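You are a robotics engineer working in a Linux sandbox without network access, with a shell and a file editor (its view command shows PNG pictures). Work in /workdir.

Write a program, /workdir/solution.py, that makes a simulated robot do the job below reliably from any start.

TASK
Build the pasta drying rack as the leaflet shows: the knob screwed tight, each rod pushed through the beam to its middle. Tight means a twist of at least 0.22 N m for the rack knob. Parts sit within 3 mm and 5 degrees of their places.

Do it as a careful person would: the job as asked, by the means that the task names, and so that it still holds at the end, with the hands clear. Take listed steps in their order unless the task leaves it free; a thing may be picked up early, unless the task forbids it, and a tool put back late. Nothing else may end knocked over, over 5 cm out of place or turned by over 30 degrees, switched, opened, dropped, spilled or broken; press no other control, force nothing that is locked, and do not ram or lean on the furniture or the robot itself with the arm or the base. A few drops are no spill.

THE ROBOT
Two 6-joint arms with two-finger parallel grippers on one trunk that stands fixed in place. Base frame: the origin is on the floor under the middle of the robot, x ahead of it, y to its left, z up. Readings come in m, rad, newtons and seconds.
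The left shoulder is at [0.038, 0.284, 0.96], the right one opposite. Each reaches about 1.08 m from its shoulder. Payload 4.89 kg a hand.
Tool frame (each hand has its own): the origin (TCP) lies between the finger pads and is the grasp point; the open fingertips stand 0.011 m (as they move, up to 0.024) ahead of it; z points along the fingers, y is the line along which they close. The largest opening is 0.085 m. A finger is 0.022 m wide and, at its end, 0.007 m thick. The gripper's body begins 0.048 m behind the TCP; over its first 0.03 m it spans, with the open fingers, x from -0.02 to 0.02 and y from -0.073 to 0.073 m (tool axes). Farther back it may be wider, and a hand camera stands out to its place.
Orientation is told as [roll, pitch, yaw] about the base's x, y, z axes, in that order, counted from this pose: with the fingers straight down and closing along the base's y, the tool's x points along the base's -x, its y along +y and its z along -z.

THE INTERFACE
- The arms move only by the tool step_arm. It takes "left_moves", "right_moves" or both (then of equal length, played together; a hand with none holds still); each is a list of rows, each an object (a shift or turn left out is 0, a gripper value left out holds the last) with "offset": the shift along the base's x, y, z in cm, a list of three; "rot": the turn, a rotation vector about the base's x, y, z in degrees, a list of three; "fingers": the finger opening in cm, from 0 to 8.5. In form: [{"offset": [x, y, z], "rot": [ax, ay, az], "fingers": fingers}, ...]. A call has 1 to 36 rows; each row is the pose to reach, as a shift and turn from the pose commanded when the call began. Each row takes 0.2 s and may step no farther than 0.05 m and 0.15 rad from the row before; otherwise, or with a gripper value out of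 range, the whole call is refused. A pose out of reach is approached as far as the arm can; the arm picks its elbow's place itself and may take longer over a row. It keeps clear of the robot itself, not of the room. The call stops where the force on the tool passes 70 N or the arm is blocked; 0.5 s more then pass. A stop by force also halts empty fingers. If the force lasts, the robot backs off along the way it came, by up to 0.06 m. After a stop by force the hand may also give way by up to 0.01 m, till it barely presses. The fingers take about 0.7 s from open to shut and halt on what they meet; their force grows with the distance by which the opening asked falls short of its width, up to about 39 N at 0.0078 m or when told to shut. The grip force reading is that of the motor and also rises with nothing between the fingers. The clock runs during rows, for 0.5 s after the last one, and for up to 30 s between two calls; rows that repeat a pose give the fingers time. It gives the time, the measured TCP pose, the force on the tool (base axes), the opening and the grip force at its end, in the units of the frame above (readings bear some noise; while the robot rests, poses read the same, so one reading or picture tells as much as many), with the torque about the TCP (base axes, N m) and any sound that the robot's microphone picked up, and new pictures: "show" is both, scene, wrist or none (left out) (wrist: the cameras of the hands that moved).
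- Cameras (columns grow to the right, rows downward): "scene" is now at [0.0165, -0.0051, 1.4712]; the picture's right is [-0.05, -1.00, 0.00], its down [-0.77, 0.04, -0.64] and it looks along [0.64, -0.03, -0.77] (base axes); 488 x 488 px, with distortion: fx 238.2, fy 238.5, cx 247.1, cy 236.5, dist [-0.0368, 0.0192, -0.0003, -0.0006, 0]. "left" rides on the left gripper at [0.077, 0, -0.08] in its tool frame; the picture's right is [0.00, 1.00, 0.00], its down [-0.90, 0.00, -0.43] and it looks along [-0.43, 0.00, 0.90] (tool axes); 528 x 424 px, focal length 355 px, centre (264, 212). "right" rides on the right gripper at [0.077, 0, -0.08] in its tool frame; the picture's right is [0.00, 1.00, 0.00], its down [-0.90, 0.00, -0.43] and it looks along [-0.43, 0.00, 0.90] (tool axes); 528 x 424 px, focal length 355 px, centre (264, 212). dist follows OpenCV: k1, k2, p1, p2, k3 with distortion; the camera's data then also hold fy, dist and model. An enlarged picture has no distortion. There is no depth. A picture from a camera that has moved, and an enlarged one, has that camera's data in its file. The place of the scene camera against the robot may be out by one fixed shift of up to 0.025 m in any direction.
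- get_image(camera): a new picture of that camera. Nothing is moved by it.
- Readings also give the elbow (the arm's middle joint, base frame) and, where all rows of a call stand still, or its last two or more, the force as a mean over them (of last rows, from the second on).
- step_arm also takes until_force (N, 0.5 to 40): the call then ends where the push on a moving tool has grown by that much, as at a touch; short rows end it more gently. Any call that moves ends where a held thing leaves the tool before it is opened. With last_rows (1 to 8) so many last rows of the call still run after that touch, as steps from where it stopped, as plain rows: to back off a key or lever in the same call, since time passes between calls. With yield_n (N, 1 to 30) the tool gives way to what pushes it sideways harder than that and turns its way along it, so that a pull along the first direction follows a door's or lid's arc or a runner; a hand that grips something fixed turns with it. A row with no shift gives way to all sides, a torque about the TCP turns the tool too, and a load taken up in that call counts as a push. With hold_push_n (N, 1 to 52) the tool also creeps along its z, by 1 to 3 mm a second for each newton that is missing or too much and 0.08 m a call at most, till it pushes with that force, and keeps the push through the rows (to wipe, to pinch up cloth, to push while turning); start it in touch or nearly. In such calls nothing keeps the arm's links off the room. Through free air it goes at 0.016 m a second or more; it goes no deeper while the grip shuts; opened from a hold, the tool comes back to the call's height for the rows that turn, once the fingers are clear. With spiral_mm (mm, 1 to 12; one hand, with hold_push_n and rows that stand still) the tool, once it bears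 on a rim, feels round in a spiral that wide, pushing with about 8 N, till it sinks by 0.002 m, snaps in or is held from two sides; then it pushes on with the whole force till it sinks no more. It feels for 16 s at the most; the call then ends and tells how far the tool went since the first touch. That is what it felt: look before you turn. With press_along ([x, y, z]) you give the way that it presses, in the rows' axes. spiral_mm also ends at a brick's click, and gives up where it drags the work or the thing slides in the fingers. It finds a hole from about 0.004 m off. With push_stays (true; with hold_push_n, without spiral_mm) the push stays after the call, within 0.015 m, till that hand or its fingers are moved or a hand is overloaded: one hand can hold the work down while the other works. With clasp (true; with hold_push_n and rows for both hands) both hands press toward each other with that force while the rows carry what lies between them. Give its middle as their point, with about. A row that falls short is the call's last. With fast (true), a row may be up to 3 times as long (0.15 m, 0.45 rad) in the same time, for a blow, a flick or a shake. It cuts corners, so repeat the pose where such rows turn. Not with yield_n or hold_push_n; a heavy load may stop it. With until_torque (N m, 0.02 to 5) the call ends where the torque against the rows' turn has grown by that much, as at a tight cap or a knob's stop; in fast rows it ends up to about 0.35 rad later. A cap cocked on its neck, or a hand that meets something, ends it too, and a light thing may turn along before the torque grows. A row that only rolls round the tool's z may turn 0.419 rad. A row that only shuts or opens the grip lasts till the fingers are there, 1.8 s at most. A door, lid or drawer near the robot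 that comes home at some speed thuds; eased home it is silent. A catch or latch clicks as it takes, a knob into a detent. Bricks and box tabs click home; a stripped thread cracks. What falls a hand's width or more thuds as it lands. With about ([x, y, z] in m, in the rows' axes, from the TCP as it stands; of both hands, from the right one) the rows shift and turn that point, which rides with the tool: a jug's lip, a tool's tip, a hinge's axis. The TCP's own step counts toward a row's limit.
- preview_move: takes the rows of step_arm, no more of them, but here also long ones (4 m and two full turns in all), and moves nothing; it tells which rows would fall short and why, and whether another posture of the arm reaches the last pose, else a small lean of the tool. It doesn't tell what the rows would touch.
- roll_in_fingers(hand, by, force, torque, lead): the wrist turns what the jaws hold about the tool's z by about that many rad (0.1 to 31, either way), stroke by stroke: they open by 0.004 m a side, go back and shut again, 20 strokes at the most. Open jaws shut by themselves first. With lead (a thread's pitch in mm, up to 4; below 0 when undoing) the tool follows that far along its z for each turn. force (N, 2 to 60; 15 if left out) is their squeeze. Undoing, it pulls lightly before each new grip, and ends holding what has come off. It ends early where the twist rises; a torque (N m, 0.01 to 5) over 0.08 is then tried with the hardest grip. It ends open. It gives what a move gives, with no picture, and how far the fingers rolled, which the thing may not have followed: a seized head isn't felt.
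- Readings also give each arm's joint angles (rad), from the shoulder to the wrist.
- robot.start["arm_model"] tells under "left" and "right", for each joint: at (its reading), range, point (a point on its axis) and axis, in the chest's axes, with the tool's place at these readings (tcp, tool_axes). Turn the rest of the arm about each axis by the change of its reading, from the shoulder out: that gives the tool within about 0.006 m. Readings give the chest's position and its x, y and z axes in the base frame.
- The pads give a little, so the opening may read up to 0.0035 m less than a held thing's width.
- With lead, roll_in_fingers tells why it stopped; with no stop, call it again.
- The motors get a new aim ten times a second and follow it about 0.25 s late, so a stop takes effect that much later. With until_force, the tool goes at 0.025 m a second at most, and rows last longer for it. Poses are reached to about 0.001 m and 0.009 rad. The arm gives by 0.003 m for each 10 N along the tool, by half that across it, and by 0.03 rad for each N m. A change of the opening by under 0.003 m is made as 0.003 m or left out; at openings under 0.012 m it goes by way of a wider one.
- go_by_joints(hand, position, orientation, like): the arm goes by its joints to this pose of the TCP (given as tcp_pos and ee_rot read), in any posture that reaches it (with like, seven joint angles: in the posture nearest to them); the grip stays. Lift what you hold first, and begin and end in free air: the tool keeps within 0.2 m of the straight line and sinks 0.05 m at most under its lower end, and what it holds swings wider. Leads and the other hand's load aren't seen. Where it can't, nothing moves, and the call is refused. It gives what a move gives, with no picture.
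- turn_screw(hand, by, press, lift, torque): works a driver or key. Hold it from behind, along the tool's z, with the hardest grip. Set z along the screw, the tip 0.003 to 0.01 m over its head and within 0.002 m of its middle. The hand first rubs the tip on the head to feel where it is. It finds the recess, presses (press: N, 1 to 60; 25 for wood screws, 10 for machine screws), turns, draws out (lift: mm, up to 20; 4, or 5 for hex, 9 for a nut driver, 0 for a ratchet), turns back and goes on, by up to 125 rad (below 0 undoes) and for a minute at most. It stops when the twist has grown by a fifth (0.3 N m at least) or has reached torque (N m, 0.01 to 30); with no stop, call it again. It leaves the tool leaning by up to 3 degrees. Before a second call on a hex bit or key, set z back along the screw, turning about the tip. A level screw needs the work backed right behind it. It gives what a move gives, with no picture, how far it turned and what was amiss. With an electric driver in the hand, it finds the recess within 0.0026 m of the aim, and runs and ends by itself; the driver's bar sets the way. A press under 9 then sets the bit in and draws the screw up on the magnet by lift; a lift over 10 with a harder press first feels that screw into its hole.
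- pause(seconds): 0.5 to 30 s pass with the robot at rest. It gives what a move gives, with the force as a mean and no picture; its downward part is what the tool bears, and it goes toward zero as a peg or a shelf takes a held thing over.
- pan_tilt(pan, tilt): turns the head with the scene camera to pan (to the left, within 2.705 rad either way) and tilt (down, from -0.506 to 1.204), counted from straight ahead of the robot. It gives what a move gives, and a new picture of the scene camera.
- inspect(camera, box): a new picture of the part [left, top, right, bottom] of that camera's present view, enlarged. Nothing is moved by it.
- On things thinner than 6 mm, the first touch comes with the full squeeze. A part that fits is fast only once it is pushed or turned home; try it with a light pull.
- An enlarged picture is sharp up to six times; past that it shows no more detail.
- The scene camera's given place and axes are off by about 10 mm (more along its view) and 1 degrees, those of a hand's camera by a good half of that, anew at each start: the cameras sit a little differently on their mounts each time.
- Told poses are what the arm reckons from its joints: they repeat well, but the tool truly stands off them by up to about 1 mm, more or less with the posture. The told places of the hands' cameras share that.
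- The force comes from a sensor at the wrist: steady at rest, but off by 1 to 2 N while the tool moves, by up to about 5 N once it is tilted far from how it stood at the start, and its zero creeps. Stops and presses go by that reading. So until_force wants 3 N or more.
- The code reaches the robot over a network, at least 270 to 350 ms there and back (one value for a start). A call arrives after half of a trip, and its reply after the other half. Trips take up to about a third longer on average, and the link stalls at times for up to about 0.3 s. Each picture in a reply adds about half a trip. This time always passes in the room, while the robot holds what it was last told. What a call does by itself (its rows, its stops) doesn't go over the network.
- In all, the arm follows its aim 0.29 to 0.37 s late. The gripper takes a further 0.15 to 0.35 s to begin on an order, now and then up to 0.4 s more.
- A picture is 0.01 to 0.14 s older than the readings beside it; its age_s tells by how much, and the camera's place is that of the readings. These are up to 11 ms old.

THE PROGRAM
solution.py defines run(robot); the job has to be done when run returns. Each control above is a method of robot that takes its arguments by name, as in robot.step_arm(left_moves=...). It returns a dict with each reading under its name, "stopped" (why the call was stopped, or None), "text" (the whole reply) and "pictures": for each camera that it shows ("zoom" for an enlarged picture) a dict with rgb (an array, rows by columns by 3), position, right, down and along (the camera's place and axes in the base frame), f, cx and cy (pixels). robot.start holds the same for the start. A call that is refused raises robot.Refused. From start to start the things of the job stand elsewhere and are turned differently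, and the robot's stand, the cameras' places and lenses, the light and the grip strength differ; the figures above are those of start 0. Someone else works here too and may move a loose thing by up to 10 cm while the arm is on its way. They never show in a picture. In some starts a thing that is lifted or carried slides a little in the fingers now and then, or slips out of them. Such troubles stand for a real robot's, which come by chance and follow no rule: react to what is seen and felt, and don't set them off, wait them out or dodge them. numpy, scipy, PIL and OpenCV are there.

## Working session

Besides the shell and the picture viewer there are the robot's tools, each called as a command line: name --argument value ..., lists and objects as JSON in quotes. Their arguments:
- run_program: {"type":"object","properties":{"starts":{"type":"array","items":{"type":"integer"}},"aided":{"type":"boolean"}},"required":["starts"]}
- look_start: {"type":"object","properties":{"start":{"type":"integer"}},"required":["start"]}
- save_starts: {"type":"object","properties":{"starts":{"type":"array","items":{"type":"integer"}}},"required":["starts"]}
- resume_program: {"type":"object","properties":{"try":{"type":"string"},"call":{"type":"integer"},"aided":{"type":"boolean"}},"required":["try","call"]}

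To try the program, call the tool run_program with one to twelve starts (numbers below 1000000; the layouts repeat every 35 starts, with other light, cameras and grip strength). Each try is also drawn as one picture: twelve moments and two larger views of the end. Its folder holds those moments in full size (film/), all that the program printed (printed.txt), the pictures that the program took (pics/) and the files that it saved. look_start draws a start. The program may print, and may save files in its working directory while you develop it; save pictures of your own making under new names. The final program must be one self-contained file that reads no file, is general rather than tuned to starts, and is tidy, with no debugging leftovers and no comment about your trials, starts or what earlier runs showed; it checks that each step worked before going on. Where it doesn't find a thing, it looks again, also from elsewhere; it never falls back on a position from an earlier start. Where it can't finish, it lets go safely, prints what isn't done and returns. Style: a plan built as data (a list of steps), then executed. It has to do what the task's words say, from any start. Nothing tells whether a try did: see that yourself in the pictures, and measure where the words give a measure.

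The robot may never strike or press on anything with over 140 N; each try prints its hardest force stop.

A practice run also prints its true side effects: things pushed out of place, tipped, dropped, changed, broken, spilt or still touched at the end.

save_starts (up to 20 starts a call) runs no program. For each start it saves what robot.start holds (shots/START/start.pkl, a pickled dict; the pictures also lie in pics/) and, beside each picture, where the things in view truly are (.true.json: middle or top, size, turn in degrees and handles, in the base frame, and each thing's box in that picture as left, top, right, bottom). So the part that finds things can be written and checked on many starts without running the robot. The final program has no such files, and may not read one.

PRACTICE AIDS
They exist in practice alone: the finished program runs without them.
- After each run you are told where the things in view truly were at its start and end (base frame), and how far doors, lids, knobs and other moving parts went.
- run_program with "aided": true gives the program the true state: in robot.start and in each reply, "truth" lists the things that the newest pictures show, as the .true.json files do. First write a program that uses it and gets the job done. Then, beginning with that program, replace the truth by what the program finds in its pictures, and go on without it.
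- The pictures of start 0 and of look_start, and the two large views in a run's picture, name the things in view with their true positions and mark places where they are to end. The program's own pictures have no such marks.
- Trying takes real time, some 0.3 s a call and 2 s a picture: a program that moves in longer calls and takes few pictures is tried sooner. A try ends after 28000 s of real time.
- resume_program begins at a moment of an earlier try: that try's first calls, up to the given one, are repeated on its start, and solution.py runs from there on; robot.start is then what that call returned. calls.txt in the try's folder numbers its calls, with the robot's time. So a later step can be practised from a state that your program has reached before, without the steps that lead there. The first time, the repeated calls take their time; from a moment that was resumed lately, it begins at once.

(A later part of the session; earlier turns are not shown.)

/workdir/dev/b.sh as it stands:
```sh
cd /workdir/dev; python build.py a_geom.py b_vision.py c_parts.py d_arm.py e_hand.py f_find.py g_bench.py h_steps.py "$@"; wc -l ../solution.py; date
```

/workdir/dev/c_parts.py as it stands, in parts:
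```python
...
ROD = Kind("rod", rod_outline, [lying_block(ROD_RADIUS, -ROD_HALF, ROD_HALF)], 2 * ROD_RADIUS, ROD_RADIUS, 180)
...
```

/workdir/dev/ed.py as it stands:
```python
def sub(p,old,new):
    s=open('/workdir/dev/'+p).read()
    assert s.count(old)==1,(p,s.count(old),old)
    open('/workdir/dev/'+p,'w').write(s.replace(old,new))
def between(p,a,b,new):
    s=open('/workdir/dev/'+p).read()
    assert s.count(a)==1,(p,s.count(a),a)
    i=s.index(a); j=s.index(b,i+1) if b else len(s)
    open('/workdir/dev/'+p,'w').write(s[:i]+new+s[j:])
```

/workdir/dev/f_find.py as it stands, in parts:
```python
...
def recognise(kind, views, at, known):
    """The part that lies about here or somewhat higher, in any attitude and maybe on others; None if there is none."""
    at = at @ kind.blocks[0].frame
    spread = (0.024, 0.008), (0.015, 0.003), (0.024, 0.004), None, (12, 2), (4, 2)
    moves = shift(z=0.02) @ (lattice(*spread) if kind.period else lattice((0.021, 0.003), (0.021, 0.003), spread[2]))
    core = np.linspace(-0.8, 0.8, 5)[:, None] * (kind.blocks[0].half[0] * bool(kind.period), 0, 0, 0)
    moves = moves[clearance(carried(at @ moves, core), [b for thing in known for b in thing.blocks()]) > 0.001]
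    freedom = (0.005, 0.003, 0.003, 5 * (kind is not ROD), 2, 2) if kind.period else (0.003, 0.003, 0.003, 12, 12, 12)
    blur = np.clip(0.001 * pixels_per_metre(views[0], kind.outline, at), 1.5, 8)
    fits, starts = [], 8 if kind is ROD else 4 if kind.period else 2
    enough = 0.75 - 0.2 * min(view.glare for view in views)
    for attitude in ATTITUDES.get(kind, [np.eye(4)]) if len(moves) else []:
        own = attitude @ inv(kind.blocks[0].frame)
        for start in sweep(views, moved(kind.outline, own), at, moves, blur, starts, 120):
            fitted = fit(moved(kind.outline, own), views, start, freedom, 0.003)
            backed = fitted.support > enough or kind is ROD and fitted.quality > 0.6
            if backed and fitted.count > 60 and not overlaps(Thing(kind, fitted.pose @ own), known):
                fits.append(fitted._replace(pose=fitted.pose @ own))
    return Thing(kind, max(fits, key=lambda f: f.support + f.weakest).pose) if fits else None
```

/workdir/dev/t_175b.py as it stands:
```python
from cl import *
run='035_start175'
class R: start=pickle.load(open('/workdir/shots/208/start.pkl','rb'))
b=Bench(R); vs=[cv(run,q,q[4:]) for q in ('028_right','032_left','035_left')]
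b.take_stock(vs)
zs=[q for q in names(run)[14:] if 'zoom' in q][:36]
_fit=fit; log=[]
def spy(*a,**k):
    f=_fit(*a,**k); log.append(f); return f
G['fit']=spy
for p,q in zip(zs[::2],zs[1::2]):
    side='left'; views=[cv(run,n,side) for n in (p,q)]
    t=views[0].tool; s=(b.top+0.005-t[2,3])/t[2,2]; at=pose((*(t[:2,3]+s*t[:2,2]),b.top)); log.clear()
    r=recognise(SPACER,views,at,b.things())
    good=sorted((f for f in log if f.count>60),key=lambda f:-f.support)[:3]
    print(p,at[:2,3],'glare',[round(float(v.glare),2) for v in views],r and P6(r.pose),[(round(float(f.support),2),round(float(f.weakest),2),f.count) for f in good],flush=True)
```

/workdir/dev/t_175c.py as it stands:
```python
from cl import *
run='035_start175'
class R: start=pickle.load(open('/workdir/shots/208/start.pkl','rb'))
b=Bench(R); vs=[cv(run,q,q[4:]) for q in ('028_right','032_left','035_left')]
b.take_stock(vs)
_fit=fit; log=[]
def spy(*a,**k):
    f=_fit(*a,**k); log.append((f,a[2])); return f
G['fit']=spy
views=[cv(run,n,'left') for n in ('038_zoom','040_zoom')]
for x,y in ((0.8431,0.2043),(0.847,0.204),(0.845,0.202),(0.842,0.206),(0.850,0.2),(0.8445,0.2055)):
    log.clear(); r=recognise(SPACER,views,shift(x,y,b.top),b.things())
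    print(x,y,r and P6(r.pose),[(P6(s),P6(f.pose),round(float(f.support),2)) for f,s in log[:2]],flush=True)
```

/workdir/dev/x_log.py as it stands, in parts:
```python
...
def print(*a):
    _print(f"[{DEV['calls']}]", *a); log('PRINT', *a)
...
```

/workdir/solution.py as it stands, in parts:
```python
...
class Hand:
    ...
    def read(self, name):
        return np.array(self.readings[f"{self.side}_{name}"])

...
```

```bash
cd /workdir/dev; export OMP_NUM_THREADS=1 OPENBLAS_NUM_THREADS=1; cat > /tmp/e5.py <<'EOF'
import sys; sys.path.insert(0,'/workdir/dev')
from ed import *
sub('f_find.py','''    fits, starts = [], 8 if kind is ROD else 4 if kind.period else 2
    enough = 0.75 - 0.2 * min(view.glare for view in views)
''','''    glare = min(view.glare for view in views)   # it hides edges, and makes those of shadows stand out
    fits, starts = [], 8 if kind is ROD or glare > 0.3 else 4 if kind.period else 2
''')
sub('f_find.py','backed = fitted.support > enough or','backed = fitted.support > 0.75 - 0.2 * glare or')
EOF
python /tmp/e5.py; python lint.py; python t_175c.py | cut -c1-60; timeout 300 python t_175b.py | cut -c1-150; sh b.sh
```

```text
unused run
unused arg base_outline eye
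unused arg rest_outline eye
lines 2193 >120: 0 >130: 0
0.8431 0.2043 [846.8 203.8 739.2] [-1.1  0.2 -2.1] [('[837.1
0.847 0.204 [848.8 203.5 733.1] [-11.2 -13.3  69.3] [('[841.
0.845 0.202 [846.8 203.8 739.2] [ -0.7   1.  101.4] [('[836.
0.842 0.206 [846.8 203.8 739.2] [-1.1  0.2  2.2] [('[836.  2
0.85 0.2 [846.7 203.7 739.2] [ -0.8   1.4 116.3] [('[838.  2
0.8445 0.2055 [846.8 203.8 739.2] [ -0.5   1.2 114.1] [('[83
038_zoom [0.843 0.204] glare [0.75, 0.75] [846.8 203.8 739.2] [-1.   0.3  2.2] [(0.66, 0.58, 197), (0.59, 0.6, 152), (0.59, 0.52, 168)]
043_zoom [0.663 0.419] glare [0.75, 0.75] None [(0.78, 0.76, 112), (0.51, 0.5, 112), (0.43, 0.28, 112)]
050_zoom [ 0.755 -0.114] glare [0.0, 0.0] None [(0.44, 0.25, 114), (0.39, 0.37, 112), (0.35, 0.3, 169)]
057_zoom [ 0.71  -0.004] glare [0.75, 0.75] None [(0.3, 0.14, 114), (0.3, 0.12, 112), (0.29, 0.21, 169)]
062_zoom [ 0.648 -0.036] glare [0.75, 0.75] None [(0.31, 0.12, 112), (0.29, 0.12, 112), (0.29, 0.13, 116)]
067_zoom [ 0.731 -0.013] glare [0.75, 0.75] None [(0.43, 0.21, 114), (0.31, 0.17, 112), (0.3, 0.17, 112)]
072_zoom [0.715 0.109] glare [0.75, 0.75] None [(0.4, 0.17, 114), (0.36, 0.24, 169), (0.34, 0.33, 169)]
077_zoom [ 0.753 -0.021] glare [0.75, 0.75] None [(0.38, 0.1, 113), (0.35, 0.18, 112), (0.33, 0.32, 114)]
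094_zoom [0.65  0.417] glare [0.75, 0.75] None [(0.37, 0.36, 112), (0.37, 0.11, 168), (0.36, 0.1, 168)]
100_zoom [ 0.735 -0.099] glare [0.0, 0.0] None [(0.37, 0.37, 161), (0.37, 0.27, 169), (0.36, 0.32, 170)]
106_zoom [0.738 0.107] glare [0.75, 0.75] None [(0.54, 0.07, 96), (0.34, 0.17, 169), (0.29, 0.17, 169)]
120_zoom [0.659 0.42 ] glare [0.75, 0.75] None [(0.46, 0.44, 112), (0.35, 0.34, 114), (0.35, 0.27, 169)]
125_zoom [ 0.648 -0.036] glare [0.75, 0.75] None [(0.28, 0.13, 166), (0.27, 0.1, 116), (0.27, 0.11, 112)]
129_zoom [ 0.708 -0.004] glare [0.75, 0.75] None [(0.32, 0.14, 113), (0.3, 0.26, 226), (0.28, 0.12, 168)]
134_zoom [0.713 0.108] glare [0.75, 0.75] None [(0.37, 0.33, 169), (0.36, 0.06, 147), (0.36, 0.31, 168)]
139_zoom [0.674 0.423] glare [0.75, 0.75] None [(0.5, 0.47, 112), (0.38, 0.25, 168), (0.38, 0.25, 170)]
145_zoom [ 0.753 -0.114] glare [0.0, 0.0] None [(0.38, 0.34, 169), (0.38, 0.37, 223), (0.38, 0.35, 169)]
151_zoom [ 0.723 -0.008] glare [0.75, 0.75] None [(0.44, 0.22, 112), (0.43, 0.2, 112), (0.43, 0.21, 112)]
2192 ../solution.py
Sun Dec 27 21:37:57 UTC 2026
```

run_program --starts '[175]'

```text
start 175: the program ran to its end; ended at 1883 s after 917 calls; force stops 0; side effects: none; picture: runs/036_start175/film.png
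truly, at the start (base frame, m): pasta rack base middle [0.76, -0.093, 0.758], turned -21.0 degrees; rack post middle [0.839, 0.074, 0.752], turned -92.0 degrees; rack beam middle [0.704, 0.267, 0.755], turned 105.0 degrees; spacer ring middle [0.847, 0.204, 0.744], turned -158.0 degrees; drying rod middle [0.841, -0.351, 0.757], turned -25.0 degrees; drying rod middle [0.877, -0.368, 0.757], turned -25.0 degrees; drying rod middle [0.914, -0.385, 0.757], turned -25.0 degrees; drying rod middle [0.95, -0.403, 0.757], turned -25.0 degrees; drying rod middle [0.986, -0.42, 0.757], turned -25.0 degrees; drying rod middle [1.022, -0.437, 0.757], turned -25.0 degrees; rack knob middle [0.796, 0.165, 0.753], turned -165.0 degrees
truly, at the end (base frame, m): pasta rack base middle [0.774, 0.063, 0.758], turned -46.0 degrees; rack post middle [0.774, 0.063, 0.884], turned -136.0 degrees; rack beam middle [0.684, 0.43, 0.755], turned 105.0 degrees; spacer ring middle [0.847, 0.204, 0.744], turned -158.0 degrees; drying rod middle [0.841, -0.351, 0.757], turned -25.0 degrees; drying rod middle [0.877, -0.368, 0.757], turned -25.0 degrees; drying rod middle [0.914, -0.385, 0.757], turned -25.0 degrees; drying rod middle [0.95, -0.403, 0.757], turned -25.0 degrees; drying rod middle [0.986, -0.42, 0.757], turned -25.0 degrees; drying rod middle [1.022, -0.437, 0.757], turned -25.0 degrees; rack knob middle [0.83, 0.301, 0.753], turned -150.0 degrees
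clear the site: it doesn't come right
clear the site: it doesn't come right
lay the beam on the post: it doesn't come right
lay the beam on the post: it doesn't come right
lay the beam on the post: the beam isn't where it lay
lay the beam on the post: it doesn't come right
lay the beam on the post: it doesn't come right
lay the beam on the post: it doesn't come right
Not done: lay the beam on the post; put the spacer ring on the stud; screw the knob on; tighten the knob; push the first inner rod to its middle; push the second inner rod to its middle; push the first middle rod to its middle; push the second middle rod to its middle; push the first outer rod to its middle; push the second outer rod to its middle; check all rods; square the beam to the base; take the hands away
```

```bash
cd /workdir; cp solution.py sol_glare_036.py; cp sol_clean_035.py solution.py; cmp solution.py runs/035_start184/solution.py && echo "restored: identical to the build of batch 035"
python -c "import ast;ast.parse(open('solution.py').read());print('parses')"; grep -n "^import\|^from" solution.py; grep -nc "open(\|pickle\|imwrite" solution.py; grep -n "print(" solution.py
python - <<'EOF'
import numpy as np
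# true end places as told by run_program: beam middle, beam turn, rod middles
E={25:((.809,.107),-56,[(.877,.008),(.832,.074),(.786,.14),(.854,.04),(.764,.173),(.742,.206)]),
214:((.761,.061),136,[(.848,-.022),(.79,.034),(.733,.089),(.819,.006),(.703,.117),(.675,.145)]),
176:((.823,.153),-45,[(.909,.07),(.851,.125),(.795,.181),(.88,.097),(.767,.21),(.738,.238)]),
177:((.821,.151),-45,[(.737,.236),(.878,.095),(.793,.179),(.849,.123),(.764,.208),(.907,.067)]),
178:((.761,.06),-45,[(.846,-.025),(.817,.003),(.733,.089),(.789,.032),(.706,.118),(.676,.145)]),
179:((.763,.062),135,[(.849,-.023),(.792,.033),(.734,.089),(.821,.006),(.707,.119),(.679,.147)]),
180:((.76,.061),134,[(.844,-.025),(.705,.119),(.817,.003),(.732,.089),(.788,.032),(.675,.146)]),
181:((.758,.057),-45,[(.703,.115),(.786,.029),(.731,.087),(.815,0),(.843,-.027),(.674,.142)]),
182:((.824,.153),-46,[(.741,.24),(.769,.212),(.881,.096),(.797,.182),(.852,.125),(.908,.068)]),
183:((.761,.06),135,[(.846,-.025),(.817,.003),(.733,.088),(.789,.031),(.705,.117),(.676,.145)]),
184:((.762,.064),-45,[(.847,-.021),(.706,.121),(.82,.008),(.734,.093),(.791,.036),(.678,.15)])}
for n,(c,a,r) in E.items():
    a=np.radians(a); d=(np.array(r)-c)*1000
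    print(n,'holes',np.sort(d@[np.cos(a),np.sin(a)]).round(),'worst off middle %.1f mm'%np.abs(d@[-np.sin(a),np.cos(a)]).max())
EOF
```

```text
restored: identical to the build of batch 035
parses
2:from collections import namedtuple
3:from copy import copy
4:from dataclasses import dataclass
5:from itertools import product
7:import cv2
8:import numpy as np
9:from scipy.spatial import ConvexHull
10:from scipy.spatial.transform import Rotation
0
2160:        print(f"{step.title}: it doesn't come right")
2162:        print(f"{step.title}: {trouble}")
2164:        print(f"{step.title}: it can't be worked out ({error})")
2177:        print("The rack is built.")
2181:    print("Not done:", "; ".join(step.title for step in todo if not step.renewed))
25 holes [-120.  -80.  -40.   40.   81.  120.] worst off middle 1.0 mm
214 holes [-120.  -80.  -40.   40.   81.  120.] worst off middle 0.7 mm
176 holes [-120.  -80.  -40.   40.   80.  120.] worst off middle 2.1 mm
177 holes [-120.  -81.  -40.   40.   80.  120.] worst off middle 1.4 mm
178 holes [-120.  -80.  -40.   40.   80.  120.] worst off middle 2.1 mm
179 holes [-121.  -81.  -41.   40.   80.  120.] worst off middle 1.4 mm
180 holes [-120.  -81.  -40.   40.   80.  120.] worst off middle 2.1 mm
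181 holes [-120.  -80.  -40.   40.   81.  120.] worst off middle 2.1 mm
182 holes [-120.  -81.  -40.   40.   81.  119.] worst off middle 1.4 mm
183 holes [-120.  -80.  -40.   40.   80.  120.] worst off middle 0.7 mm
184 holes [-120.  -80.  -40.   40.   81.  120.] worst off middle 1.4 mm
```

View /workdir/runs/036_start175/film.png

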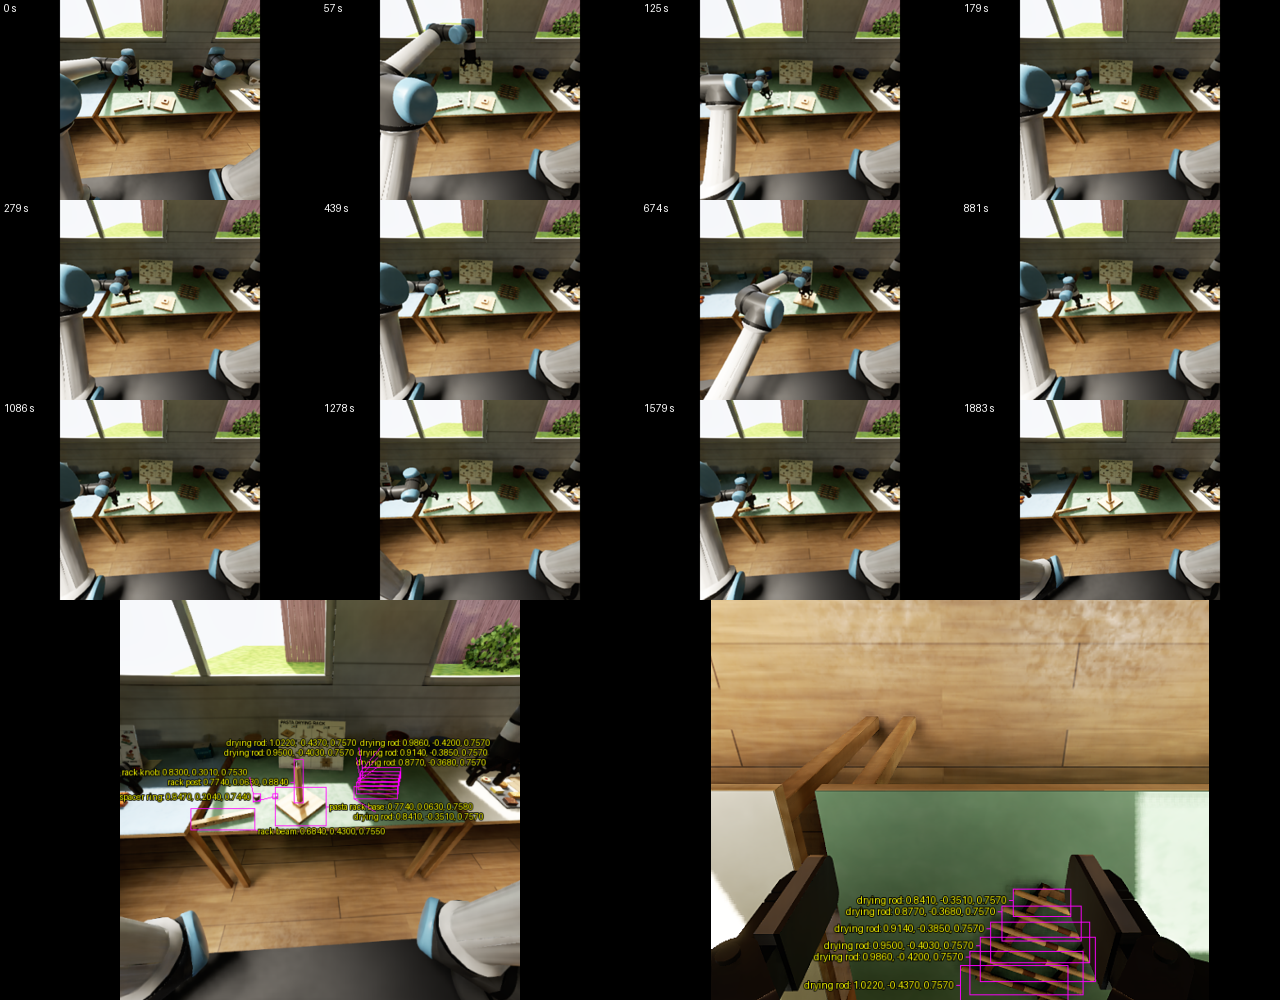

